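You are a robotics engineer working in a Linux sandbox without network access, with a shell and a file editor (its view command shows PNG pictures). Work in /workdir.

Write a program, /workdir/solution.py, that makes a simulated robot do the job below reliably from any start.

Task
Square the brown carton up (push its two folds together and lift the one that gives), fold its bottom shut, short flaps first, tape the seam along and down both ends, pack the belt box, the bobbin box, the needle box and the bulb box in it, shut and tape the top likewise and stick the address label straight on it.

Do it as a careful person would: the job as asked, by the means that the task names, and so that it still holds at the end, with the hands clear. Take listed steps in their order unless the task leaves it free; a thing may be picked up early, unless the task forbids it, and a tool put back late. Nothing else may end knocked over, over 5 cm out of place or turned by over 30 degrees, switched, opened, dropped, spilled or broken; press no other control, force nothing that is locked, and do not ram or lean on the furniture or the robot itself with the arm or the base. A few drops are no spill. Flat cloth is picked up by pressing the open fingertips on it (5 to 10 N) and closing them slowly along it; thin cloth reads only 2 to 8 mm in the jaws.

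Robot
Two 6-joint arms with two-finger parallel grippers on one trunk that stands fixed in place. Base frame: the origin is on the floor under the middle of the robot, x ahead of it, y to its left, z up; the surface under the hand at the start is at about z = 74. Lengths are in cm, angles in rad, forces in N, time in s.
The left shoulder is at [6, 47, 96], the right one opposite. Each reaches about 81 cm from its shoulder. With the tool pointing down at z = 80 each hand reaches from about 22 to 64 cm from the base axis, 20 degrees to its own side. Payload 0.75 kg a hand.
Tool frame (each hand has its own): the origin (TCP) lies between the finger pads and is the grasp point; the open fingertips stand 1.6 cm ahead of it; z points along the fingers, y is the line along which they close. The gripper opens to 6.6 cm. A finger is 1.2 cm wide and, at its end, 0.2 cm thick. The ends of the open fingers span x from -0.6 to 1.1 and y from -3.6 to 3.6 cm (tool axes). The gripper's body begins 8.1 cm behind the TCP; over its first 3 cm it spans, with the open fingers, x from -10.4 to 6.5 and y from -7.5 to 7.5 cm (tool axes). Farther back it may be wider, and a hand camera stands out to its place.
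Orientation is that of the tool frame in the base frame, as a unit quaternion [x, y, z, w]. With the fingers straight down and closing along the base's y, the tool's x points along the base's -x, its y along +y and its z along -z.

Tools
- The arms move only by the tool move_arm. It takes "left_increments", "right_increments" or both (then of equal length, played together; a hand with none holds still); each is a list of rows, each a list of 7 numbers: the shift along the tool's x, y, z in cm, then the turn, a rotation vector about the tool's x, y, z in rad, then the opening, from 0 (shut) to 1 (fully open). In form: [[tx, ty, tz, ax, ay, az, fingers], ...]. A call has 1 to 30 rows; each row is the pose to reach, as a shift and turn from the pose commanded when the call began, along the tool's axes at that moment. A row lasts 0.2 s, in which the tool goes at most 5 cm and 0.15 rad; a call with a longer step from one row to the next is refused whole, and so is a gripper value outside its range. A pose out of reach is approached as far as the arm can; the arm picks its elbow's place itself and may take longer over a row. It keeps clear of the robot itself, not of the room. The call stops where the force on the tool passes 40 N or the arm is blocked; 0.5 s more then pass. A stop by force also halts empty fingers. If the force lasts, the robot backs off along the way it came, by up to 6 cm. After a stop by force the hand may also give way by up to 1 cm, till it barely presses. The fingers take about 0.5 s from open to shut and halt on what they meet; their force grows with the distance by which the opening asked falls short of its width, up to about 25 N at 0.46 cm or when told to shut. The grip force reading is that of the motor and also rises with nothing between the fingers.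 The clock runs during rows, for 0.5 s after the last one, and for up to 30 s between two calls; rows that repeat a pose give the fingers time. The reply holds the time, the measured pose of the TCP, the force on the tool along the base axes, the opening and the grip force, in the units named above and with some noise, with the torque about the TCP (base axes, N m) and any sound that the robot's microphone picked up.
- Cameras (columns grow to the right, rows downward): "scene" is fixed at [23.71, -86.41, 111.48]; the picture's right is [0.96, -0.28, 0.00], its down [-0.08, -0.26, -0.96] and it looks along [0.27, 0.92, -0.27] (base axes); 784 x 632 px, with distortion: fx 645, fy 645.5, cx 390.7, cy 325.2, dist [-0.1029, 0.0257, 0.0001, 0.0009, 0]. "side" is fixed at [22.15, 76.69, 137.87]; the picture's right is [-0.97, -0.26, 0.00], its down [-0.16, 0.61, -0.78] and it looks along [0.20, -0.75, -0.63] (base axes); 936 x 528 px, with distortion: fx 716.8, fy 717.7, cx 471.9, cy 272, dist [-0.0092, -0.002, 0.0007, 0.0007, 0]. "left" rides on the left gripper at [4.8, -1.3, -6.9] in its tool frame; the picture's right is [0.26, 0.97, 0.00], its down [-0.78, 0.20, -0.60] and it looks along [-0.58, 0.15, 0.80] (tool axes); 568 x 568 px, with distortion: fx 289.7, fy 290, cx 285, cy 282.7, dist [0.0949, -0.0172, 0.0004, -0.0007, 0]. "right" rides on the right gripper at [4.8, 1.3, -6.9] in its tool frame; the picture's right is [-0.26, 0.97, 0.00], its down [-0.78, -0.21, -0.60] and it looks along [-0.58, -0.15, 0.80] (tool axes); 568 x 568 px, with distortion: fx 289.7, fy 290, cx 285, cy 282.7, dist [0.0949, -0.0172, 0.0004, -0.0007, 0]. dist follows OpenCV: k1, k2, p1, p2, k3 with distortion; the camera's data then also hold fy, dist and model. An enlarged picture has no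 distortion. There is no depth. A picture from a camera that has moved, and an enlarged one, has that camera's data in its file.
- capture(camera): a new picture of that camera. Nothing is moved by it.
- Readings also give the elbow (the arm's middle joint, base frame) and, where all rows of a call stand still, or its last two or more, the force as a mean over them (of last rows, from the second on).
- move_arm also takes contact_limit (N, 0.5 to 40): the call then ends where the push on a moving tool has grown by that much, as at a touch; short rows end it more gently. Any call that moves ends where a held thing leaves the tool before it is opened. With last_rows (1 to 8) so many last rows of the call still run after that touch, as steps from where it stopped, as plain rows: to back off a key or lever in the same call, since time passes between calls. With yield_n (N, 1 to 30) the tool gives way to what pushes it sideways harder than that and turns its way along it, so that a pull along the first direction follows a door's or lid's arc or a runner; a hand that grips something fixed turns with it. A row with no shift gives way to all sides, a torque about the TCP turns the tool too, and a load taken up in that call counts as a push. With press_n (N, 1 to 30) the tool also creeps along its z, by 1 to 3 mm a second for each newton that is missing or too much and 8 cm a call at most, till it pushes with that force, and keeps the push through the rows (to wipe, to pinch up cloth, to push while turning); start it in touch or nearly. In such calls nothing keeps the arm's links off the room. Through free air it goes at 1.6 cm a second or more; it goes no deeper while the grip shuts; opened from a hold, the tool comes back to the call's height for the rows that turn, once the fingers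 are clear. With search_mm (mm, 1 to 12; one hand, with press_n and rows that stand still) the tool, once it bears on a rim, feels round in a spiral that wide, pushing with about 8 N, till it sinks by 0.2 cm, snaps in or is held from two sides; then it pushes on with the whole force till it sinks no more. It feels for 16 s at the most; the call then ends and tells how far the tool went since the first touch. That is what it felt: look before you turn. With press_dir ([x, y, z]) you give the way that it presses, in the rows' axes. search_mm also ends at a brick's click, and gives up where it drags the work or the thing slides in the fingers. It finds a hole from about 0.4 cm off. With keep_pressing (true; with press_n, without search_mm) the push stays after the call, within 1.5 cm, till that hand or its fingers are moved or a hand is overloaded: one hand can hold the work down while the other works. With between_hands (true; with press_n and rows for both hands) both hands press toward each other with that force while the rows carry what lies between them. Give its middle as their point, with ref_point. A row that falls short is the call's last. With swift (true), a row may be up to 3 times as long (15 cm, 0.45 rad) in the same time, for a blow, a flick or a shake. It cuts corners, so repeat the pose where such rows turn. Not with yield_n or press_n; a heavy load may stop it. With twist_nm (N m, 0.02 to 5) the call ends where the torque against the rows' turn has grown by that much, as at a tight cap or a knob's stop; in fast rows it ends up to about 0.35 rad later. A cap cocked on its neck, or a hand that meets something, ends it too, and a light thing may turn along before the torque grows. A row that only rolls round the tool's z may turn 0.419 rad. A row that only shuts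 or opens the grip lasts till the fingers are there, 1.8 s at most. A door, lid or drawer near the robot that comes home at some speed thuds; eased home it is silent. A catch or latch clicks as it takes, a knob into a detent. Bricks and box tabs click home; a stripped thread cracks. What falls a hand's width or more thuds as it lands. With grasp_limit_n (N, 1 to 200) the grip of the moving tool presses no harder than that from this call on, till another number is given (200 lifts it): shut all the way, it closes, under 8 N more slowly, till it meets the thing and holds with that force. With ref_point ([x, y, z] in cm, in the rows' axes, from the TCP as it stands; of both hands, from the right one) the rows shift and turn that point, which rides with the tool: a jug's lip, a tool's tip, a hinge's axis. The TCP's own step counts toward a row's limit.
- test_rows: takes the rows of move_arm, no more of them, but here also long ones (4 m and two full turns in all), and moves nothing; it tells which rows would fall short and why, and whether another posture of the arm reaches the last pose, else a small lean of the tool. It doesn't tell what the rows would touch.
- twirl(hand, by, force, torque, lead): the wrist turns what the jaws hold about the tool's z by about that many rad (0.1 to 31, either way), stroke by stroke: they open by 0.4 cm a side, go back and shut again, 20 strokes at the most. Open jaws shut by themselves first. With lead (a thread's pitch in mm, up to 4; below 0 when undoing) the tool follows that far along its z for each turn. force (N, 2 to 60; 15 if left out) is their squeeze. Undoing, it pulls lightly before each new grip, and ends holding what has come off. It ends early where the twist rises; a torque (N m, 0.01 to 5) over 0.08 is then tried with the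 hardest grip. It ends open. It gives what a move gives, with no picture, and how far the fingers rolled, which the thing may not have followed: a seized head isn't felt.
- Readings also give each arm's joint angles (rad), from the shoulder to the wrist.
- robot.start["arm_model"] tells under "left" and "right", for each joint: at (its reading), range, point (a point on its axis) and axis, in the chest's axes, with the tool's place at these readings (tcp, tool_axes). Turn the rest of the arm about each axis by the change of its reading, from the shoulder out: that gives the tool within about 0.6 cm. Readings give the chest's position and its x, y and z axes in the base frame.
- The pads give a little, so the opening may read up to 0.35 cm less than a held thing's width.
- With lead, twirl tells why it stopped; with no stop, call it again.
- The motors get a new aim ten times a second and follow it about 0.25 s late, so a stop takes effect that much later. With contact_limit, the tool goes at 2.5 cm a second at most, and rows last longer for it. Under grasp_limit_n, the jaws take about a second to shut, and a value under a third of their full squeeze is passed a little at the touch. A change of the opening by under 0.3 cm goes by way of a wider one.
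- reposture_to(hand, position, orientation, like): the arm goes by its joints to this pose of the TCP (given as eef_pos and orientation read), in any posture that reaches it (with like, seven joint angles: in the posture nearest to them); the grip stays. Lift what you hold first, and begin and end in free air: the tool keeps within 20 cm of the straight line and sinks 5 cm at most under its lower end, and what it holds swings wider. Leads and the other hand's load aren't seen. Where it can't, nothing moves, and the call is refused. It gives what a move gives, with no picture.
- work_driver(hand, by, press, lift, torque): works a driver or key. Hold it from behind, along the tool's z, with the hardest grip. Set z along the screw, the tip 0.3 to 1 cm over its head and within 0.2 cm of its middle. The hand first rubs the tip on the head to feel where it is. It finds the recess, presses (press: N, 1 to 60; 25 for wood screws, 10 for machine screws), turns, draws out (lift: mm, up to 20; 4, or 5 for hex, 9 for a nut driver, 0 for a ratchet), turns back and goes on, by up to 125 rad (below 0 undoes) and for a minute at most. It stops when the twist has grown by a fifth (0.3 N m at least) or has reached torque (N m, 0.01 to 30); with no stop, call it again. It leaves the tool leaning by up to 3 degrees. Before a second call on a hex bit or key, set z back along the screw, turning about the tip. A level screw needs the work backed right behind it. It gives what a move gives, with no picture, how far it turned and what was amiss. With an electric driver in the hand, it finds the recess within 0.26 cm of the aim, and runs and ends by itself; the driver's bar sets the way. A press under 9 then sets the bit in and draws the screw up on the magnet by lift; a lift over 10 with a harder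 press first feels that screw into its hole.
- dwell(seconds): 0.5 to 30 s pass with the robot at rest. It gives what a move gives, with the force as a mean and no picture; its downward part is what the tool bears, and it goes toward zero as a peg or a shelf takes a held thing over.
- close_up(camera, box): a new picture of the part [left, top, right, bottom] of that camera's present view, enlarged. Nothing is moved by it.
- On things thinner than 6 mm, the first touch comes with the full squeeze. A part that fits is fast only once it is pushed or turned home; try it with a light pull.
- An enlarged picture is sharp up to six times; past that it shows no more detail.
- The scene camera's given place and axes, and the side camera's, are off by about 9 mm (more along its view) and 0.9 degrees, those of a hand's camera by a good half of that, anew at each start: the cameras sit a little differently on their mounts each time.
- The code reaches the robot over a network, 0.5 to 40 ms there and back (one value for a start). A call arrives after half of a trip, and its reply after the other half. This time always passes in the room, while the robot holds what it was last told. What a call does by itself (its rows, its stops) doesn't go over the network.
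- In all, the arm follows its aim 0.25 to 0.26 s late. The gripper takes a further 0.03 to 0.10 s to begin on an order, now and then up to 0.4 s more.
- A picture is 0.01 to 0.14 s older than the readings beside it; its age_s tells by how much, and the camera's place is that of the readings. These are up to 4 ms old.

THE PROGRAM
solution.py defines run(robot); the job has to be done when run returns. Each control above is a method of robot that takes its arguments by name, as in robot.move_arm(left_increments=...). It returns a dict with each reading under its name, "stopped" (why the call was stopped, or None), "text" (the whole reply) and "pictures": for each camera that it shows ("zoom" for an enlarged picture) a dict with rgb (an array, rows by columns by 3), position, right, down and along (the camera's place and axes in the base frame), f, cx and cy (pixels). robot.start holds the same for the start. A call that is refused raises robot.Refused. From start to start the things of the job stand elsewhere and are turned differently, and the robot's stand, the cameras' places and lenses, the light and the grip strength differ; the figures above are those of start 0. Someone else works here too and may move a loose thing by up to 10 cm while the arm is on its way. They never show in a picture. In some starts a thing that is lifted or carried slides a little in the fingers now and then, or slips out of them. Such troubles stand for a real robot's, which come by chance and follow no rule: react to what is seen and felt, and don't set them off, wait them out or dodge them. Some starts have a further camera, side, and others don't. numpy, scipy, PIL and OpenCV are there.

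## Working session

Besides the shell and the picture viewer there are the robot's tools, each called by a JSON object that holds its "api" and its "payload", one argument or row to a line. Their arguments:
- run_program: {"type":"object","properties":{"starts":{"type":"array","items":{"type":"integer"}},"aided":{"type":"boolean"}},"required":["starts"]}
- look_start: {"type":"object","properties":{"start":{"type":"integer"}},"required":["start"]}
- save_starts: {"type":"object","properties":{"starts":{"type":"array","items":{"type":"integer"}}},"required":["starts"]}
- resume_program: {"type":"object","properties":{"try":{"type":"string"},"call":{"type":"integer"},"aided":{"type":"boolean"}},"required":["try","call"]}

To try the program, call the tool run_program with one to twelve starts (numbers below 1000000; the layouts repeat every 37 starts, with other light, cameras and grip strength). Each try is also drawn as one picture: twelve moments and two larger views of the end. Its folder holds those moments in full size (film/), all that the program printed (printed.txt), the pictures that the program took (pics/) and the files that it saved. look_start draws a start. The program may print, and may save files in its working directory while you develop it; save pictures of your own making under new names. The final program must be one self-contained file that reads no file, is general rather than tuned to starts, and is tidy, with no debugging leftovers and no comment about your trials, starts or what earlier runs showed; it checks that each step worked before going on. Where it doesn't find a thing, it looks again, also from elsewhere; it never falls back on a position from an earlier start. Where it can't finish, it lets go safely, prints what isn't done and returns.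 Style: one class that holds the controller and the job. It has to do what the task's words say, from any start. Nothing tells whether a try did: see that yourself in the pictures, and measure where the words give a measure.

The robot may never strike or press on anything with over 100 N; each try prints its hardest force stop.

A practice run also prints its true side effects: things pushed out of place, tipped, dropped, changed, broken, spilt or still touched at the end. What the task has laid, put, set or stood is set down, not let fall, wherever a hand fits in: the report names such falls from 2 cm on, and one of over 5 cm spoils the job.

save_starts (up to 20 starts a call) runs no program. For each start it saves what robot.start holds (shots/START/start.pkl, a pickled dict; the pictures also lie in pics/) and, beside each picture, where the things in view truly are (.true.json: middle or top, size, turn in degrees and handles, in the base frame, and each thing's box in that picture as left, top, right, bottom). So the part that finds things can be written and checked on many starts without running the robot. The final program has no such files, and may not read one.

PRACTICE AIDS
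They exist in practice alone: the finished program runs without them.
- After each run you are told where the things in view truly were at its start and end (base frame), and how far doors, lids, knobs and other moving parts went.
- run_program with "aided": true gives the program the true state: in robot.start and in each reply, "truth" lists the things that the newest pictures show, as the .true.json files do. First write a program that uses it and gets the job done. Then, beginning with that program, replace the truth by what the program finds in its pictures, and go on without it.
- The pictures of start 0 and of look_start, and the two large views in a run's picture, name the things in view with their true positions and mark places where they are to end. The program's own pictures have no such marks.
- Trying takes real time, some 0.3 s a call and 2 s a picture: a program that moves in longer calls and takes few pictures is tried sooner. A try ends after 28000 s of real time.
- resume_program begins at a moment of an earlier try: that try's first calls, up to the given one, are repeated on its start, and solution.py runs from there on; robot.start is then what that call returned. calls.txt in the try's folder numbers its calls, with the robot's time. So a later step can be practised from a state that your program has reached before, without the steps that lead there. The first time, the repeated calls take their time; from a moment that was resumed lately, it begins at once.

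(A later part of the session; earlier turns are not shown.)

```bash
cd /workdir; cat lib/core.py
```

```text
import re

import numpy as np
import cv2
from scipy.optimize import least_squares
from scipy.spatial.transform import Rotation

LEFT, RIGHT = HANDS = ("left", "right")
X, Y, Z = np.eye(3)
TABLE = 74.0
JOINTS = [0, 1, 3, 4, 5, 6]
UPPER_ARM, FOREARM, HAND_LENGTH, ELBOW_OFFSET = 30.594, 30.0, 19.975, 0.1974
TOOL_IN_WRIST = np.array([[0.0, 0, 1], [0, 1, 0], [-1, 0, 0]])
JOINT_FRICTION = np.array([4.0, 9.5, 8.5, 3.0, 3.0, 6.0]) / 1000
JOINT_SAG = np.array([0.0, 3.5, 2.8, 7.0, 0.7, -2.5]) / 1000
JOINT_STIFFNESS = np.array([70.0, 190, 160, 40, 55, 20])
TIP = 1.6
FULL_GAP = 6.6
FINGER_POINTS = 24
rad = np.radians


class Stuck(Exception):
    pass


def unit(v):
    v = np.asarray(v, float)
    return v / np.linalg.norm(v)


def rot(v):
    return Rotation.from_rotvec(v).as_matrix()


def rotvec(R):
    return Rotation.from_matrix(R).as_rotvec()


def pose(p, R=None):
    T = np.eye(4)
    T[:3, 3] = p
    if R is not None:
        T[:3, :3] = R
    return T


def inv(T):
    return pose(-T[:3, :3].T @ T[:3, 3], T[:3, :3].T)


def apply(T, points):
    return np.asarray(points, float) @ T[:3, :3].T + T[:3, 3]


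def shift(T, d):
    return pose(T[:3, 3] + d, T[:3, :3])


def turn_about(T, point, v):
    R = rot(v)
    return pose(point - R @ point, R) @ T


def axes(z, y):
    z = unit(z)
    y = unit(y - z * (z @ y))
    return np.c_[np.cross(y, z), y, z]


def blend(A, B, s):
    return pose(A[:3, 3] + (B[:3, 3] - A[:3, 3]) * s, A[:3, :3] @ rot(rotvec(A[:3, :3].T @ B[:3, :3]) * s))


def subdivided(way, parts):
    way, s = np.array(way), np.arange(parts)[:, None, None] / parts
    poses = np.r_[(way[:-1, None] * (1 - s) + way[1:, None] * s).reshape(-1, 4, 4), way[-1:]]
    u, _, v = np.linalg.svd(poses[:, :3, :3])
    poses[:, :3, :3] = u @ v
    return poses


def span(A, B, distance, angle):
    """How far two poses are apart, in units of a distance or an angle, whichever is more."""
    return max(np.linalg.norm(B[:3, 3] - A[:3, 3]) / distance, np.linalg.norm(rotvec(A[:3, :3].T @ B[:3, :3])) / angle)


def camera_pose(picture):
    return pose(picture["position"], Rotation.from_matrix(np.c_[picture["right"], picture["down"], picture["along"]]).as_matrix())


def tip(p, R, side=0.0):
    """The tool pose that has the fingertips' middle, or a point `side` cm off it along y, at p."""
    return pose(np.asarray(p, float) - TIP * R[:, 2] - side * R[:, 1], R)


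def spin(axis, angles):
    """Rotation matrices about a coordinate axis, one for each angle."""
    R = np.zeros(np.shape(angles) + (3, 3))
    i, j = (axis + 1) % 3, (axis + 2) % 3
    R[..., axis, axis] = 1
    R[..., i, i] = R[..., j, j] = np.cos(angles)
    R[..., j, i] = np.sin(angles)
    R[..., i, j] = -R[..., j, i]
    return R


def block(centre, size, R=None):
    return pose(centre, R), np.asarray(size, float) / 2


def grid(xs, ys, zs, radius=0.0):
    return [(x, y, z, radius) for x in xs for y in ys for z in zs]


def hand_spheres(opening):
    """Points with radii that outline the gripper, in the tool frame."""
    gap = opening * FULL_GAP / 2
    spheres = []
    for back in (0.0, 1.5, 3.0, 5.0, 6.7):
        wide, inner, outer = 0.6 + 0.32 * back, gap + 0.1 * back, gap + 0.2 + 0.38 * back
        spheres += grid((-wide, wide), (-outer, -inner, inner, outer), (TIP - back,))
    spheres += grid((-2.5, 1.5), np.linspace(-7.5, 7.5, 7), (-7.1, -9.9))
    spheres += grid((4.0, 6.2), (-2.4, 0.0, 2.4), (-6.7, -8.9))
    spheres += grid((-11.0, -8.5, -6.0), (-2.7, 0.0, 2.7), (-9.1, -13.7))
    spheres += grid((0.0,), (0.0,), (-12.0, -15.0, -18.0, -20.0), 3.4)
    return np.array(spheres)


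def block_distances(points, solids):
    """How far points are from each of some blocks, along the first axis of the result."""
    T, half = (np.array(part) for part in zip(*solids))
    d = np.abs((points.reshape(-1, 3) - T[:, None, :3, 3]) @ T[:, :3, :3]) - half[:, None]
    return (np.sqrt((np.maximum(d, 0) ** 2).sum(2)) + np.minimum(d.max(2), 0)).reshape(len(T), *points.shape[:-1])


class Arms:
    def __init__(self, robot):
        self.robot = robot
        self.last = robot.start
        chest = np.array(robot.start["chest position"])
        model = robot.start["arm_model"]
        self.shoulder = {h: chest + model[h]["point"][1] for h in HANDS}
        self.sense = {h: np.sign(model[h]["axis"][0][2]) for h in HANDS}
        self.limits = np.array(model[LEFT]["range"])[JOINTS] + [0.02, -0.02]
        self.limits[4] = 0.2, 2.0
        self.limits[2, 0] = 0.4
        self.offset = {h: np.zeros(6) for h in HANDS}
        self.opening = {h: 1.0 for h in HANDS}
        self.load = {h: np.zeros((0, 4)) for h in HANDS}
        self.commanded, self.aim, self.drift, self.bias = {}, {}, {}, {}
        for h in HANDS:
            self.resync(h)
        self.mount = {h: inv(self.commanded[h]) @ camera_pose(robot.start["pictures"][h]) for h in HANDS}
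        self.solids = {"table": block([70, 0, TABLE - 5], [94, 300, 10]),
                       "platform": block([-10, 0, 73.5], [57, 130, 20])}
        self.rng = np.random.default_rng(0)
        self.heard = []

    # ---- kinematics

    def chain(self, h, q):
        """Elbow, wrist, tool position and tool axes for joint angles q (any leading shape)."""
        q, s = np.asarray(q, float), self.sense[h]
        waist = spin(2, s * q[..., 0])
        elbow = self.shoulder[h] + UPPER_ARM * (waist @ spin(1, q[..., 1] + ELBOW_OFFSET))[..., 2]
        fore = waist @ spin(1, q[..., 1] + q[..., 2] - np.pi / 2)
        wrist = elbow + FOREARM * fore[..., 0]
        R = fore @ spin(0, s * q[..., 3]) @ spin(1, q[..., 4]) @ spin(0, s * q[..., 5]) @ TOOL_IN_WRIST
        return elbow, wrist, wrist + HAND_LENGTH * R[..., 2], R

    def fk(self, h, q):
        return pose(*self.chain(h, q)[2:])

    def ik(self, h, T):
        """The joint angles that put the tool at the poses T, with the wrist bent forward; NaN where it is too far."""
        s, T = self.sense[h], np.asarray(T)
        x, y, z = np.moveaxis(T[..., :3, 3] - HAND_LENGTH * T[..., :3, 2] - self.shoulder[h], -1, 0)
        d = np.sqrt(x * x + y * y + z * z)
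        d = np.where((d > 12) & (d < UPPER_ARM + FOREARM - 0.2), d, np.nan)
        q0 = s * np.arctan2(y, x)
        upper = np.arctan2(np.hypot(x, y), z) - np.arccos((UPPER_ARM ** 2 + d * d - FOREARM ** 2) / (2 * UPPER_ARM * d))
        bend = np.arccos((d * d - UPPER_ARM ** 2 - FOREARM ** 2) / (2 * UPPER_ARM * FOREARM))
        M = np.swapaxes(spin(2, s * q0) @ spin(1, upper + bend - np.pi / 2), -1, -2) @ T[..., :3, :3] @ TOOL_IN_WRIST.T
        Q = np.stack([q0, upper - ELBOW_OFFSET, bend + ELBOW_OFFSET, s * np.arctan2(M[..., 1, 0], -M[..., 2, 0]),
                      np.arccos(np.clip(M[..., 0, 0], -1, 1)), s * np.arctan2(M[..., 0, 1], M[..., 0, 2])], -1)
        return (Q - self.offset[h] + np.pi) % (2 * np.pi) - np.pi + self.offset[h]

    def leeway(self, h, Q):
        """How far joint angles stay from their limits and from the stretched arm; negative if they are out of reach."""
        Q = Q - self.offset[h]
        return np.nan_to_num(np.minimum(Q - self.limits[:, 0], self.limits[:, 1] - Q).min(-1), nan=-1.0)

    def postures(self, h, T):
        q = self.ik(h, T)
        return [q] if self.leeway(h, q) > 0 else []

    def follow(self, h, poses, q=None, jump=0.7):
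        """Joint angles along closely spaced poses, starting from q; None if the arm cannot follow them."""
        Q = self.ik(h, poses)
        if self.leeway(h, Q).min() > 0 and np.abs(np.diff(Q, axis=0, prepend=[Q[0] if q is None else q])).max() <= jump:
            return Q
        return None

    def loaded(self, h, T, force, point=(0, 0, TIP)):
        """The pose to aim at so that the soft arm, held at T by what it touches, pushes with this force at a tool point."""
        q = self.ik(h, T)
        if self.leeway(h, q) <= 0:
            raise Stuck(f"a pose is out of the {h} hand's reach")
        p, R = self.chain(h, q + np.r_[np.eye(6) * 1e-4, np.zeros((1, 6))])[2:]
        p = p + R @ np.array(point, float)
        return self.fk(h, q + (p[:6] - p[6]) / 1e-2 @ force / JOINT_STIFFNESS)

    def read_pose(self, h):
        return pose(self.last[h + "_eef_pos"], Rotation.from_quat(self.last[h + "_orientation"]).as_matrix())

    def joints(self, h):
        coarse, fine = np.array(self.last[h + "_joint angles"])[JOINTS], self.ik(h, self.read_pose(h))
        return (fine if np.abs(fine - coarse).max() < 0.03 else coarse) + self.offset[h]

    def at(self, h):
        return self.fk(h, self.joints(h))

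    def goal(self, h):
        return self.fk(h, self.aim[h])

    def tip_at(self, h, side=0.0):
        return apply(self.at(h), [0, side, TIP])

    def gap(self, h):
        return self.last[h + "_finger_gap"]

    def resync(self, h):
        self.commanded[h], self.aim[h] = self.read_pose(h), self.joints(h)
        self.drift[h], self.bias[h] = np.zeros(6), np.zeros(6)

    # ---- clearance

    def body(self, h, Q, opening=None, load=None):
        """Centres (poses x points x 3) and radii of the spheres that outline an arm and its load."""
        elbow, wrist, p, R = self.chain(h, np.atleast_2d(Q))
        spheres = np.r_[hand_spheres(self.opening[h] if opening is None else opening), self.load[h] if load is None else load]
        hand = p[:, None] + np.einsum("nij,kj->nki", R, spheres[:, :3])
        along = np.linspace(0, 0.85, 6)[None, :, None]
        arm = elbow[:, None] * (1 - along) + wrist[:, None] * along
        return np.concatenate([hand, arm], 1), np.r_[spheres[:, 3], np.full(6, 3.4)]

    def gaps(self, h, Q, ignore=(), opening=None, touch=(), solids=None, load=None):
        """The least distances to the solids and to the other arm, for each row of joint angles; the fingers may `touch` some."""
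        points, radii = self.body(h, Q, opening, load)
        solids = {name: solid for name, solid in (solids or self.solids).items() if not name.startswith(ignore)}
        distances = block_distances(points, solids.values()) - radii
        gaps = {name: d[:, FINGER_POINTS * name.startswith(touch):].min(1) for name, d in zip(solids, distances)}
        if "arm" not in ignore:
            there, sizes = self.body(HANDS[h == LEFT], self.aim[HANDS[h == LEFT]])
            d2 = (points ** 2).sum(2)[:, :, None] + (there ** 2).sum(2)[:, None] - 2 * points @ there.transpose(0, 2, 1)
            gaps["arm"] = (np.sqrt(np.maximum(d2, 0)) - radii[:, None] - sizes).min((1, 2)) - 1.0
        return gaps

    def clearance(self, h, Q, ignore=(), **options):
        return np.min(list(self.gaps(h, Q, ignore, **options).values()), 0)

    def rate(self, h, way, ignore=("arm",), **options):
        """How roomy a way through some poses is, in cm; nearness to the joints' limits counts like nearness to a solid."""
        Q = self.ik(h, subdivided(way, 4))
        leeway = self.leeway(h, Q).min()
        if leeway <= 0.03 or np.abs(np.diff(Q, axis=0)).max(initial=0) > 0.5:
            return -99.0
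        return min(8 * leeway, self.clearance(h, Q[::4], ignore, **options).min())

    def best(self, options, *ratings, enough=1.5):
        """The option whose worst rating is highest, and that rating; of those with enough, the first."""
        choice, highest = None, -np.inf
        for option in options:
            worst = enough
            for rating in ratings:
                if worst > highest:
                    worst = min(worst, rating(option))
            if worst > highest:
                choice, highest = option, worst
            if highest >= enough:
                break
        return choice, highest

    def plan(self, h, target, margin=2.0, ignore=()):
        """A path by the joints from the present aim to the target angles that keeps clear of everything."""
        start = self.aim[h]
        weights = np.array([55, 55, 40, 18, 22, 12.0])
        ends = self.clearance(h, [start, target], ignore)
        if ends[1] < -1.6:
            raise Stuck(f"there is no room for the {h} hand")

        def line(a, b):
            return np.linspace(a, b, int(np.linalg.norm((b - a) * weights) / 1.5) + 2)

        def free(a, b):
            Q = line(a, b)
            need = np.full(len(Q), margin)
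            for end, gap in zip((start, target), ends):
                need = np.minimum(need, gap - 0.15 + 0.15 * np.linalg.norm((Q - end) * weights, axis=1))
            return np.all(self.clearance(h, Q, ignore) >= need)

        def raised(q):
            T, options = self.fk(h, q), [[]]
            for d in (Z * 6, -T[:3, 2] * 6 + Z * 2, Z * 14, -T[:3, 2] * 8 + Z * 12, Z * 24 - X * 4):
                path = self.follow(h, [shift(T, d * s) for s in (0.25, 0.5, 0.75, 1)], q)
                if path is not None and free(q, path[-1]):
                    options.append([path[-1]])
            return options

        def length(nodes):
            return np.linalg.norm(np.diff(nodes, axis=0) * weights, axis=1).sum()

        if free(start, target):
            return [target]
        routes = [([start] + a, b + [target]) for a in raised(start) for b in raised(target)]
        for head, tail in sorted(routes, key=lambda r: length(r[0] + r[1])):
            if free(head[-1], tail[0]):
                return head[1:] + tail
        for attempt in range(250):
            head, tail = routes[self.rng.integers(len(routes))]
            via = (head[-1] + tail[0]) / 2 + self.rng.normal(size=6) * [0.3, 0.3, 0.3, 0.5, 0.5, 0.7] * (0.5 + attempt / 300)
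            via = np.clip(via - [0, 0.2, 0, 0, 0, 0], *self.limits.T)
            if self.clearance(h, via, ignore)[0] > margin and free(head[-1], via) and free(via, tail[0]):
                return head[1:] + [via] + tail
        if margin > 0.3:
            return self.plan(h, target, margin - 1, ignore)
        raise Stuck(f"no free way for the {h} hand")

    # ---- motion

    def call(self, name, **arguments):
        reply = getattr(self.robot, name)(**arguments)
        if "left_eef_pos" in reply:
            self.last = reply
            self.heard += [sound for line in re.findall(r"heard: (.*)", reply["text"]) for sound in line.split(", ")]
        return reply

    def motor_pose(self, h, q):
        """The pose to command so that the soft, rubbing joints come to the true angles q."""
        self.drift[h] = np.clip(self.drift[h] + (q - self.aim[h]) / 0.002, -1, 1)
        self.aim[h] = q
        return self.fk(h, q - self.offset[h] + JOINT_FRICTION * self.drift[h] - JOINT_SAG + self.bias[h])

    def play(self, paths, hold=0, **options):
        """Runs rows of true joint angles, for one hand or both."""
        rows = [{h: self.commanded[h] for h in paths}]
        for i in range(max(len(Q) for Q in paths.values()) + hold):
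            before, after = rows[-1], {h: self.motor_pose(h, Q[min(i, len(Q) - 1)]) for h, Q in paths.items()}
            parts = int(max(span(before[h], after[h], 4.9, 0.147) for h in paths)) + 1
            rows += [{h: blend(before[h], after[h], (k + 1) / parts) for h in paths} for k in range(parts)]
        for chunk in np.array_split(rows[1:], np.ceil((len(rows) - 1) / 30)):
            steps = {h: [inv(self.commanded[h]) @ row[h] for row in chunk] for h in paths}
            reply = self.call("move_arm", **options, **{
                h + "_increments": [[*map(float, S[:3, 3]), *map(float, rotvec(S[:3, :3])), float(self.opening[h])] for S in steps[h]]
                for h in paths})
            self.commanded.update(chunk[-1])
            if reply["stopped"]:
                for h in paths:
                    self.resync(h)
                raise Stuck(f"a move was stopped ({reply['stopped']})")

    def settle(self, *hands, within=0.15):
        """Takes out what is left of the tracking error of hands that stand in free air."""
        for attempt in range(3):
            astray = [h for h in hands if span(self.at(h), self.goal(h), within, 0.02) > 1]
            if not astray:
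                return
            for h in astray:
                error = np.clip(self.aim[h] - self.joints(h), -0.04, 0.04)
                moves = np.abs(error) > 0.0015
                self.bias[h] = self.bias[h] + error * moves * np.where(error * self.drift[h] < 0, 0.5, 1.0)
                self.drift[h] = np.where(moves, np.sign(error), self.drift[h])
            self.play({h: [self.aim[h]] for h in astray})

    def creep(self, h, *poses):
        """Goes on in short steps, each corrected by the tracking error of the one before."""
        for T in poses:
            self.bias[h] = self.bias[h] + np.clip(self.aim[h] - self.joints(h), -0.02, 0.02)
            self.move(**{h: T}, speed=3)

    def move(self, left=None, right=None, speed=8.0, turn=0.6, hold=0, grip=None, **options):
        """Moves the tools on straight lines through true poses; lists for both hands keep in step."""
        ways = {h: list(way) if isinstance(way, list) else [way] for h, way in zip(HANDS, (left, right)) if way is not None}
        for h, opening in (grip or {}).items():
            self.opening[h] = opening
            ways.setdefault(h, [self.goal(h)])
        legs = max(len(way) for way in ways.values())
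        ways = {h: [self.goal(h)] + way + way[-1:] * (legs - len(way)) for h, way in ways.items()}
        rows = np.max([[span(a, b, speed, turn) / 0.2 for a, b in zip(way, way[1:])] for way in ways.values()], 0)
        marks = np.r_[0, np.cumsum(rows + 1e-6)]
        times = np.interp(np.linspace(0, marks[-1], int(np.ceil(marks[-1])) + 1)[1:], marks, np.arange(legs + 1))
        for refinement in range(4):
            paths = {h: self.follow(h, [blend(way[i], way[i + 1], t - i) for t in times for i in [min(int(t), legs - 1)]], self.aim[h], 2.0)
                     for h, way in ways.items()}
            if any(Q is None for Q in paths.values()):
                raise Stuck("a hand cannot follow its way")
            jumps = np.max([np.abs(np.diff(np.r_[[self.aim[h]], Q], axis=0)).max(1) for h, Q in paths.items()], 0) > 0.3
            if not jumps.any():
                break
            times = np.sort(np.r_[times, ((np.r_[0, times[:-1]] + times) / 2)[jumps]])
        else:
            raise Stuck("a hand's way twists its wrist")
        self.play(paths, hold, **options)

    def travel(self, h, target, opening=None, margin=2.0, ignore=(), pace=1.0):
        """Goes through free air to a pose or to joint angles."""
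        if np.shape(target) == (4, 4):
            options = self.postures(h, target)
            if not options:
                raise Stuck(f"a pose is out of the {h} hand's reach")
            target = min(options, key=lambda q: np.abs(q - self.aim[h]).sum())
        if opening is not None:
            self.opening[h] = opening
        nodes = [self.aim[h]] + self.plan(h, target, margin, ignore)
        self.bias[h] = self.bias[h] * 0.5
        Q = np.concatenate([np.linspace(a, b, 60) for a, b in zip(nodes, nodes[1:])])
        p, R = self.chain(h, Q)[2:]
        turned = np.linalg.norm(rotvec(R[:-1].transpose(0, 2, 1) @ R[1:]), axis=1)
        cost = np.max([np.linalg.norm(np.diff(p, axis=0), axis=1) / 4.0, turned / 0.135, np.abs(np.diff(Q, axis=0)).max(1) / 0.2], 0)
        marks = np.r_[0, np.cumsum(cost / pace + 1e-9)]
        times = np.linspace(0, marks[-1], int(np.ceil(marks[-1])) + 1)[1:]
        self.play({h: np.array([np.interp(times, marks, column) for column in Q.T]).T})
```

```bash
cd /workdir; sed -n 1,420p lib/job.py
```

```text
from see import *
from collections import Counter
from contextlib import suppress
from functools import partial

LEDGE = -HINGE[LONG] - FLAP
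UPSIDE_DOWN, UPRIGHT = 86.6, 79.3
BENT, ROOF, SPREAD = 133, 54, -35
# where each box lies along the carton, and on what height
SLOTS = {"belt box": (-3.0, 74.7), "bobbin box": (3.1, 74.7), "needle box": (0, 77.5), "bulb box": (0, 79.9)}
SHORT_STEPS = (0, 15, 30, 45, 60, 75, 90, 105, 120, 135, 145, 155)
TOP, END = 5.3, 11.35
ROLLER, ROLLER_RADIUS = np.array([13.7, -3.2, 0.1]), 1.2
GUN_SPHERES = np.array([(-13.5, 0, 0, 2), (-10, 0, 0, 2), (3.4, 2.65, 0, 6), (13.7, -3.2, 1.5, 1.7), (13.7, -3.2, -1.5, 1.7), (10.5, -1.2, 0, 3)])
GUN_GRIP = tip([-6.2, 0, -2.3], axes(-Z + X * 0.05, -Y))
GUN_WIDTH, GUN_SAG, GUN_NOSE = 2.3, 49, np.array([15, -3.2, -2.9])
GUN_HELD = inv(tip([-5.7, 0, -1.7], axes(-Z * np.cos(rad(GUN_SAG)) + X * np.sin(rad(GUN_SAG)), -Y)))
BITE, LABEL_SPOT = 1.6, frame((0, 3.3), 180, TOP)
TAPE_WAY = [(-15, 2.5, -10), (-15, -5, -20), (-12.5, 0.5, -20), (-10, 1.2, 0), (0, 1.2, 14), (11.8, 1.2, 45), (13.7, -0.4, 57), (12.5, -6, 57),
            (14.5, -6.5, 30), (18, -5, 22), (19, 1, 15)]


def nearby(centre, *steps):
    """Places on a grid round a centre, the nearest first; an angle of 3 degrees counts like 1 cm."""
    moves = np.stack(np.meshgrid(*steps), -1).reshape(-1, 3)
    return [frame(p[:2], p[2]) for p in centre + moves[np.argsort(np.linalg.norm(moves / [1, 1, 3], axis=1), kind="stable")]]


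def at_fold(h, skew, tilt, roll=1, gap=0.0, drop=0.5):
    """The fingers' flank against the lying carton's left or right fold."""
    s, f = OWN[h], rad(skew)
    point = np.array([0, s * (11.7 + gap), TABLE + 0.2]) + (h == RIGHT) * np.array([0, -15 * np.cos(f), 15 * np.sin(f) - drop])
    return tip(point, axes(-Z - Y * s * np.tan(rad(tilt)), X * s * roll))


def lower_tip(T):
    return np.array([0, -3.4 * np.sign(T[2, 1]), TIP])


def under_fold(skew, tilt, along, roll, gap=0.0):
    """The lower one of the open fingers under the lying carton's right fold."""
    f = rad(skew)
    return tip([along, -10.8 - 15 * np.cos(f) - gap, TABLE + 15 * np.sin(f)], axes(-Z + Y * np.tan(rad(tilt)), Y * roll), -3.4 * roll)


def on_ledge(pitch, turn, roll, back=0.0, height=BOARD):
    """The lower one of the open fingers at the strip of the lower layer that sticks out at the flat carton's near edge."""
    R = rot(-Z * rad(turn)) @ axes(X * np.cos(rad(pitch)) - Z * np.sin(rad(pitch)), Z * roll)
    return tip([LEDGE - back - 0.6 * np.sin(rad(turn)), -1.5, TABLE + height], R, -3.4 * roll)


def on_upper_flap(skew, across, azimuth, roll, pitch, depth):
    """The jaws on the near flap of the lying sleeve's upper wall, in the sleeve's frame."""
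    return tip([across, 7.5 * np.sin(rad(skew)) + BOARD / 2, LEDGE + depth], axes([np.tan(rad(azimuth)), -np.tan(rad(pitch)), 1], Y * roll))


def flap(kind, sign, angle):
    """The frame in the middle of an upper flap's hinge: x along it, y out of the outer face, z toward the free edge."""
    n, f = np.eye(3)[kind] * sign, rad(angle)
    return pose(n * HALF[kind] + Z * HINGE[kind], axes(Z * np.cos(f) - n * np.sin(f), n * np.cos(f) + Z * np.sin(f)))


def on_short_flap(h, angle, slant, gap=0.3):
    s = OWN[h]
    inward = np.interp(angle, [0, 90, 150], [20, 25, 0] if h == LEFT else [5, 8, 0])
    slant, across = np.interp(angle, [0, 150], [10, slant]), np.interp(angle, [90, 150], [0, (slant - 4) / 6])
    point = apply(flap(SHORT, s, angle), [0, gap, np.interp(angle, [0, 90, 135], [6.3, 5, 4])])
    return tip(point + Y * s * across, axes(-Z - X * s * np.tan(rad(inward)) + Y * s * np.tan(rad(slant)), -X * s))


def on_long_flap(h, K, angle, gap=0.3):
    point = apply(K @ flap(LONG, -OWN[h], angle), [0, gap, np.interp(angle, [0, 90], [6.3, 5])])
    return tip(point, lean(-90, np.interp(angle, [0, 90], [30, 38])) if h == LEFT else lean(90, 40))


def beside_seam(K, height=0.0, along=3):
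    return K @ tip([along, -6.3, TOP + height], lean(104, 38))


def astride(K, height, pitch, turn):
    """The open left fingers on both sides of the seam, pointing along it to its far end."""
    return K @ tip([4.5, 0, TOP + height], lean(180 + turn, pitch))


def on_wall(h, T, turned, slant, gap=0.0):
    """The fingertips at the middle of a long wall while the carton turns over; the left ones turn with it."""
    point = np.array([0, -OWN[h] * (8.2 + gap), -0.8])
    if h == LEFT:
        pitch = rad(36) * np.cos(rad(turned))
        return T @ tip(point, rot(Y * rad(slant)) @ axes(Y * np.cos(pitch) - Z * np.sin(pitch), X))
    facing = np.degrees(np.arctan2(-T[1, 1], -T[0, 1]))
    return tip(apply(T, point), lean(90 + (facing - 90) * (0.25 + slant / 60), 35))


def gun_at(along, height, angle):
    """The gun in the carton's frame, its roller at a point over the seam; the angle leans its handle forward."""
    x, y = rot(Y * rad(angle)) @ -Z, rot(Y * rad(angle)) @ -X
    R = np.c_[x, y, np.cross(x, y)]
    return pose([along, 0, TOP + height] - R @ ROLLER, R)


def label_at(along, height, pitch):
    """The label with its pinched point at a place, that end sloping down toward the free one."""
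    return pose([along, 0, height], rot(Y * rad(pitch))) @ pose(X * (LABEL[0] / 2 - BITE))


def hanging_label(sag):
    """The pinched third of the label and the rest, which hangs from it."""
    length, width = LABEL
    return {"label end": block([-length / 3, 0, 0], [length / 3, width, 0.02]),
            **placed(pose(-X * length / 6, rot(Y * rad(sag))), {"label": block([length / 3, 0, 0], [length * 2 / 3, width, 0.02])})}


def gun_spheres(held):
    return np.c_[apply(held, GUN_SPHERES[:, :3]), GUN_SPHERES[:, 3]]


class Job(Eyes):
    level, feet, upper, gun_home, done, way_back, gun_out = UPSIDE_DOWN, 0, (0, 0), None, 0, {}, False

    def steps(self):
        """What there is to do, how it is done, and how many steps to go back where it fails."""
        def shut(side):
            return [(f"move the carton to shut its {side}", self.to_work, 0), (f"fold the short {side} flaps", self.fold_short_flaps, 1),
                    (f"fold the long {side} flaps", self.fold_long_flaps, 1), ("take the tape gun", self.take_gun, 0),
                    (f"hold the {side} shut", self.hold_flaps, 1), (f"tape the {side}", self.tape, 2),
                    ("put the tape gun back", self.return_gun, 0), (f"check the {side}'s tape", self.check_tape, 4)]

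        return [("find the things", self.survey, 0), ("ease the carton's creases", self.loosen, 0), ("push its folds together", self.squeeze, 1),
                ("stand it up", self.stand_up, 0), ("square it", self.square_up, 0), *shut("bottom"),
                ("turn the carton over", self.turn_over, 0), ("spread its flaps", self.spread_flaps, 0),
                *[(f"pack the {name}", partial(self.pack_box, name), 0) for name in BOXES], *shut("top"),
                ("take the address label", self.take_label, 0), ("lay it on the carton", self.lay_label, 1), ("press it on", self.press_label, 0)]

    def work(self):
        steps, failures = self.steps(), Counter()
        while self.done < len(steps):
            what, step, back = steps[self.done]
            try:
                step()
                self.done += 1
                self.save(what)
            except (Stuck, self.robot.Refused) as trouble:
                print(f"Could not {what}: {trouble}.")
                self.trouble(what)
                failures[self.done] += 1
                self.let_go()
                if failures[self.done] > 3:
                    print("Not done:", "; ".join(what for what, _, _ in steps[self.done:]) + ".")
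                    return
                self.done -= back
        print("The carton is packed, taped and labelled.")

    def let_go(self):
        """Puts down what the hands hold and takes them out of the way."""
        actions = [self.set_back, *[partial(self.withdraw, h) for h in HANDS], self.return_gun, *[partial(self.park, h) for h in HANDS]]
        for action in actions:
            with suppress(Stuck, self.robot.Refused):
                action()

    def set_back(self):
        """Takes a held thing back along the way by which it was lifted, and lets go of it there."""
        ways, self.way_back = self.way_back, {}
        if ways and all(self.gap(h) > self.held_width - 0.8 for h in ways):
            h = next(iter(ways))
            i = int(np.argmin([span(self.at(h), T, 5, 0.5) for T in ways[h]]))
            if len(ways) == 1:
                self.travel(h, ways[h][i], margin=1, ignore=self.held_name)
            self.move(**{h: way[i::-1] for h, way in ways.items()}, speed=5, hold=1)

    def withdraw(self, h):
        """Backs a hand out of whatever it touches; unless it has the tape gun, it opens a little first."""
        if not (h == RIGHT and self.has_gun()):
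            self.move(grip={h: min(self.gap(h) / FULL_GAP + 0.15, 1)}, hold=2)
            self.load[h] = np.zeros((0, 4))
        T = self.goal(h)
        ways = [[T, shift(T, Z * up - T[:3, 2] * back), shift(T, Z * (up + rise) - T[:3, 2] * back)]
                for rise in (7, 3) for up, back in ((1, 4), (3, 1), (1, 1))]
        self.move(**{h: self.best(ways, lambda way: self.rate(h, way[1:], ("carton",)), enough=0.5)[0]}, speed=5)

    def lift(self, name, width, **ways):
        """Checks that the shut jaws hold a thing that wide, and notes the way by which it can be set back."""
        if any(not width - 0.6 < self.gap(h) < width + 0.4 or self.gap(h) < width / 4 for h in ways):
            raise Stuck(f"the jaws missed the {name}")
        self.way_back, self.held_name, self.held_width = ways, name, width

    def release(self, **openings):
        self.move(grip=openings, hold=2)
        self.way_back = {}
        for h in openings:
            self.load[h] = np.zeros((0, 4))

    # ---- choosing places and ways

    def room_for(self, solids):
        """How far the carton, given as blocks, stays from the other things and from toppling over the table's edge."""
        others = [solid for name, solid in self.solids.items() if not name.startswith(("carton", "table"))]
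        points = np.concatenate([apply(T, np.array(grid((-1, -0.5, 0, 0.5, 1), (0,), (-1, 1)))[:, :3] * half) for T, half in solids.values()])
        return min(block_distances(points, others).min(), block_distances(corners(dict(enumerate(others))), solids.values()).min(),
                   points[:, 0].mean() - self.edge - 4.5)

    def around(self, T, solids):
        """The known solids with the carton elsewhere."""
        return {**{name: solid for name, solid in self.solids.items() if not name.startswith("carton")}, **placed(T, solids)}

    def pick_way(self, h, T, ways, enough=1.5, **options):
        """The roomiest of some ways that are given in the frame T, and its room."""
        return self.best(ways, lambda way: self.rate(h, T @ np.array(way), **options), enough=enough)

    def line_up(self, T, choose, find, openings):
        """Brings hands to the start of their ways at a thing and looks again, till the thing is where it was expected."""
        for attempt in range(4):
            ways = {h: way for h in openings for way, room in [choose(h, T)] if room > -1.5}
            if len(ways) < len(openings):
                raise Stuck("the hands have no room to work")
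            for h, way in ways.items():
                self.travel(h, T @ way[0], opening=openings[h], margin=1.5)
            self.settle(*ways)
            expected, T = T, find()
            if span(expected, T, 1.5, 0.1) < 1:
                return T, ways
        raise Stuck("a thing does not stay in its place")

    def glances(self, *hands):
        return [self.look("scene")] + [self.look(h) for h in hands if self.gap(h) > 3.5]

    # ---- squaring up

    def find_lying(self, skew=None, hands=HANDS, leeway=(12, 12, 20, 8, 0.01)):
        guess = np.r_[self.places["carton"][:3], self.places["carton"][3] if skew is None else skew, 0]
        x = self.find("carton", RIGHT, lying_carton, "brown", guess, leeway, self.glances(*hands))
        self.note("carton", frame(x[:2], x[2]), lying_carton(*x[3:]))
        return frame(x[:2], x[2])

    def expect_carton(self, T, *shape):
        self.places["carton"] = np.r_[T[:2, 3], heading(T), shape]

    def fold_way(self, h, L, goal=None):
        """Down to the table beside a fold, and on to a goal, if the carton is to go there."""
        moves = [(np.eye(4), 4), (np.eye(4), 0)] + ([] if goal is None else [(inv(L) @ goal, 0)])
        ways = [[T @ shift(at_fold(h, FLAT, tilt, roll, gap), Z * z) for T, z in moves]
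                for roll in (-OWN[h], OWN[h]) for tilt in ((17, 10) if h == LEFT else (25, 21, 17, 13)) for gap in (1.2, 0.7, 0.3)]
        return self.pick_way(h, L, ways, 0.5, ignore=("arm", "carton", "table"), opening=0.7)

    def ledge_way(self, L):
        ways = [[on_ledge(pitch, turn, roll, *at) for at in ((2, 3.5), (2, 0), (-0.5, BOARD))]
                for turn in (0, 20, 40) for pitch in (38, 44) for roll in (1, -1)]
        return self.pick_way(LEFT, L, ways, 0.9, ignore=("arm", "carton"), touch=("table",), opening=1)

    def hook_way(self, L):
        ways = [[shift(under_fold(0, tilt, along, roll, 1.4), Z * z) for z in (4, 0)]
                + [under_fold(skew, tilt + skew, along, roll) for skew in (0, 7, 14, 20)]
                for tilt in (32, 27, 22) for along in (0, -3, 3) for roll in (1, -1)]
        return self.pick_way(RIGHT, L, ways, 0.6, ignore=("arm", "carton", "table"), opening=1)

    def push(self, h, T, force, point=(0, 0, TIP)):
        return self.loaded(h, T, np.asarray(force, float), point)

    def between_folds(self, h, L, way, force, skew=FLAT, extra=-3 * Z):
        """The pose at which a hand, that came by this way, presses on its fold of the lying carton."""
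        R = way[0][:3, :3]
        roll = np.sign(R[0, 1]) * OWN[h]
        tilt = np.interp(skew, [25, 70], [np.degrees(np.arccos(-R[2, 2])), 26 if h == RIGHT or roll < 0 else 38])
        T = L @ at_fold(h, skew, tilt, roll, 0, np.interp(skew, [20, 70], [0.5, 1.7]))
        return self.push(h, shift(T, Z * np.interp(skew, [50, 62], [0, 1.2 * (h == LEFT)])), -OWN[h] * force * L[:3, 1] + extra)

    def clamp(self, force, goal=None):
        """Slides the fingertips over the table against both folds of the flat carton; gives its place and their ways."""
        for attempt in range(3):
            x = self.places["carton"]
            L, ways = self.line_up(frame(x[:2], x[2]), lambda h, L: self.fold_way(h, L, goal), self.find_lying, {LEFT: 0.7, RIGHT: 0.7})
            self.move(**{h: [L @ ways[h][0], self.push(h, L @ ways[h][1], -4 * Z)] for h in HANDS}, speed=4, hold=1)
            self.move(**{h: [self.between_folds(h, L, ways[h], f) for f in (4, force)] for h in HANDS}, speed=3, hold=1)
            self.mark("clamp")
            self.say("tips apart", self.tips_apart())
            if self.tips_apart() > 37.3:
                return L, ways
            self.unclamp(L, ways)
        raise Stuck("the fingers slip over the carton's folds")

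    def unclamp(self, L, ways):
        self.move(**{h: [self.between_folds(h, L, ways[h], 0), L @ ways[h][1], L @ ways[h][0]] for h in HANDS})

    def tips_apart(self):
        return np.linalg.norm(self.tip_at(LEFT) - self.tip_at(RIGHT))

    def make_room(self):
        """Slides the flat carton to where the hands have room to open it."""
        shapes = [lying_carton(skew) for skew in (FLAT, 16, 30)]
        for attempt in range(3):
            x = self.places["carton"]
            ratings = (*[lambda L, shape=shape: self.room_for(placed(L, shape)) - 0.3 for shape in shapes],
                       lambda L: self.ledge_way(L)[1], lambda L: self.hook_way(L)[1] + 0.3,
                       *[lambda L, h=h: self.fold_way(h, frame(x[:2], x[2]), L)[1] + 0.4 for h in HANDS])
            goal, room = self.best(nearby(x[:3], np.arange(-4, 11), np.arange(-6, 5, 1.5), np.arange(-20, 17, 4)), *ratings, enough=0.9)
            self.say("place", x[:3], goal[:2, 3], heading(goal), room)
            if self.best([frame(x[:2], x[2])], *ratings)[1] > room - 0.5:
                break
            L, ways = self.clamp(6, goal)
            drag = 2 * (goal - L)[:3, 3] / max(np.linalg.norm((goal - L)[:3, 3]), 0.5) - 2 * Z
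            self.move(**{h: [self.between_folds(h, blend(L, goal, s), ways[h], 6, extra=drag) for s in (0, 0.5, 1)] for h in HANDS}, speed=5, hold=1)
            self.mark("slid")
            self.unclamp(goal, ways)
            self.expect_carton(goal, FLAT)
            self.find_lying()
        return frame(self.places["carton"][:2], self.places["carton"][2])

    def pin_ledge(self, L, way):
        """Feels the table's height, slides the left fingertip onto the ledge and presses it down; tells whether it is there."""
        above, table, ledge = L @ np.array(way)
        blade, ahead = lower_tip(table), L[:3, 0]
        self.move(left=[above, self.push(LEFT, table, -4 * Z, blade)], speed=4, hold=1)
        floor = apply(self.at(LEFT), blade)[2]
        level = shift(table, Z * (floor - TABLE + 0.65))
        self.move(left=[level, shift(level, ahead * 0.6)], speed=3)
        self.creep(LEFT, *(shift(level, ahead * d) for d in (1.2, 1.8, 3.0)))
        self.mark("edge")
        self.move(left=self.push(LEFT, shift(self.at(LEFT), -Z * 0.3), ahead * 1.5 - Z * 11, blade), speed=3, hold=1)
        self.mark("pin")
        self.say("floor", floor, "pin", apply(self.at(LEFT), blade)[2] - floor)
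        return apply(self.at(LEFT), blade)[2] - floor < 0.6

    def loosen(self):
        """Eases the creases: a left fingertip holds the lower layer down while the right fold is lifted."""
        for attempt in range(4):
            L, ways = self.line_up(self.make_room(), lambda h, L: self.ledge_way(L) if h == LEFT else self.hook_way(L),
                                   self.find_lying, {LEFT: 1.0, RIGHT: 1.0})
            hook, pinned = L @ np.array(ways[RIGHT]), self.pin_ledge(L, ways[LEFT])
            if pinned:
                arc = [self.push(RIGHT, T, L[:3, 1] * 5 + Z * up, lower_tip(T)) for T, up in zip(hook[2:], (-3, 1, 1, 1))]
                self.move(right=[hook[0], self.push(RIGHT, hook[1], -2 * Z), arc[0]], speed=4, hold=1)
                self.move(right=arc[1:], speed=4, hold=1)
                self.mark("lift")
                self.call("dwell", seconds=10)
                self.move(right=[*hook[-2:0:-1], hook[0]], speed=6)
            self.move(left=[shift(self.at(LEFT), Z * 0.4), shift(self.at(LEFT), Z * 0.6 - L[:3, 0] * 1.5), L @ ways[LEFT][0]], speed=4)
            self.find_lying(FLAT + 1)
            if pinned:
                return
        raise Stuck("the carton's creases could not be eased")

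    def squeeze(self):
        """Pushes the two folds together and lifts the right one."""
        L, ways = self.clamp(12)

        def go(*steps):
            self.move(**{h: [self.between_folds(h, L, ways[h], force, skew, Z * (skew < 50) * (2 if h == RIGHT else -3))
                             for skew, force in steps] for h in HANDS}, speed=4, hold=1)

        go((12, 12), (22, 12), (32, 11), (45, 8))
        self.mark("45")
        self.say("tips apart", self.tips_apart())
        if not 33 < self.tips_apart() < 36.3:
            go((30, 8), (15, 8), (FLAT, 4))
            self.unclamp(L, ways)
            self.find_lying(leeway=(8, 8, 20, 12, 0.01))
            raise Stuck("the carton did not open")
        go((54, 6), (62, 4), (70, 3), (82, 2))
        self.mark("80")
        self.call("dwell", seconds=20)
        self.move(right=[self.between_folds(RIGHT, L, ways[RIGHT], 0, skew, 0) for skew in (70, 55, 40)])
        self.move(left=[shift(self.at(LEFT), L[:3, 1] * 0.8 + Z * z) for z in (1, 5)], right=shift(self.goal(RIGHT), Z * 1.5 - L[:3, 1] * 3.5))
        self.find_lying(40, leeway=(6, 6, 15, 15, 0.01))
        self.mark("rest")
        if self.places["carton"][3] < 24:
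            raise Stuck("the carton fell flat again")

    # ---- the standing carton

    def carton(self):
        return frame(self.places["carton"][:2], self.places["carton"][2], self.level)

    def expect_flaps(self, short, long):
        self.upper = short, long
        self.note("carton", self.carton(), standing_carton(90, self.upper, self.feet))

    def find_standing(self, K=None, skew=90, doubt=2, reach=12):
        """Looks for the standing carton near a pose; doubt is how many degrees its skew may be off."""
        def shape(skew, *upper):
            return placed(pose(Z * self.level), standing_carton(skew, upper, self.feet))

        K = self.carton() if K is None else K
        x = self.find("carton", RIGHT, shape, "brown", np.r_[K[:2, 3], heading(K), skew, np.resize(self.upper, 4)],
                      (reach, reach, 20, doubt, 8, 8, 8, 8), self.glances(*HANDS))
        self.note("carton", frame(x[:2], x[2]), shape(*x[3:]))
        self.say("standing", x)
        return self.carton()

    def tipping_grips(self, h, L, skew):
        """The roomiest ways to pinch the lying carton's upper flap, as numbers for on_upper_flap."""
        solids = self.around(L, lying_carton(skew))
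        grips = [(skew, u, -OWN[h] * azimuth, roll, pitch)
                 for azimuth in (15, 25, 35, 45, 55, 65) for pitch in (8, 16, 24) for u in (0, -3, 3) for roll in (OWN[h], -OWN[h])]
        rooms = [min(self.rate(h, [L @ lying(skew) @ on_upper_flap(*grip, depth) for depth in (-1.5, 2.7)], touch=("carton",), opening=0.6, solids=solids), 1.2)
                 for grip in grips]
        return [grips[i] for i in np.argsort(np.negative(rooms), kind="stable")[:24] if rooms[i] > -0.9]

    def tipping_way(self, h, L, K, skew, grips):
        """A hand pinches the lying carton's upper flap and tips the carton up into the pose K."""
        parts, way = carton_parts(skew=skew), []
        for s, lift in zip((0, 0.17, 0.33, 0.5, 0.67, 0.83, 1, 1), (0, 1, 2.5, 3.5, 3.5, 2.8, 1.8, -0.3)):
            T = blend(L @ lying(skew), K @ pose(np.zeros(3), rot(X * np.pi)), s)
            way.append(inv(L) @ shift(T, Z * (TABLE + lift - corners(placed(T, parts))[..., 2].min())))
        ways = ([shift(way[0] @ on_upper_flap(*grip, pitch, -1.5), Z * z) for z in (5, 0)]
                + [T @ on_upper_flap(*grip, pitch - k * (pitch > 8), 2.7) for k, T in enumerate(way)] + [way[-1] @ on_upper_flap(*grip, pitch - 7, -1.8)]
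                for *grip, pitch in grips)
        return self.pick_way(h, L, ways, 1.0, ignore=("arm", "carton"), opening=0.6)

    def stand_up(self):
        """Tips the opened carton onto its top flaps."""
        x = self.places["carton"]
        L, skew = frame(x[:2], x[2]), x[3]
        grips = {h: self.tipping_grips(h, L, skew) for h in HANDS}
        places = nearby([39, (L @ lying(skew))[1, 3], 90], np.arange(-2, 5, 2), np.arange(-4, 9, 3), np.arange(-20, 21, 10))
        (K, h), room = self.best([(shift(K, Z * UPSIDE_DOWN), h) for K in places for h in HANDS],
                                 lambda o: self.room_for(placed(o[0], standing_carton(skew))) - 0.5,
                                 lambda o: min(self.bend_way(h, o[0], skew)[1] for h in HANDS),
                                 lambda o: self.tipping_way(o[1], L, o[0], skew, grips[o[1]])[1], enough=0.9)
        self.say("stand at", K[:2, 3], heading(K), h, room)
        self.park(HANDS[h == LEFT])
```

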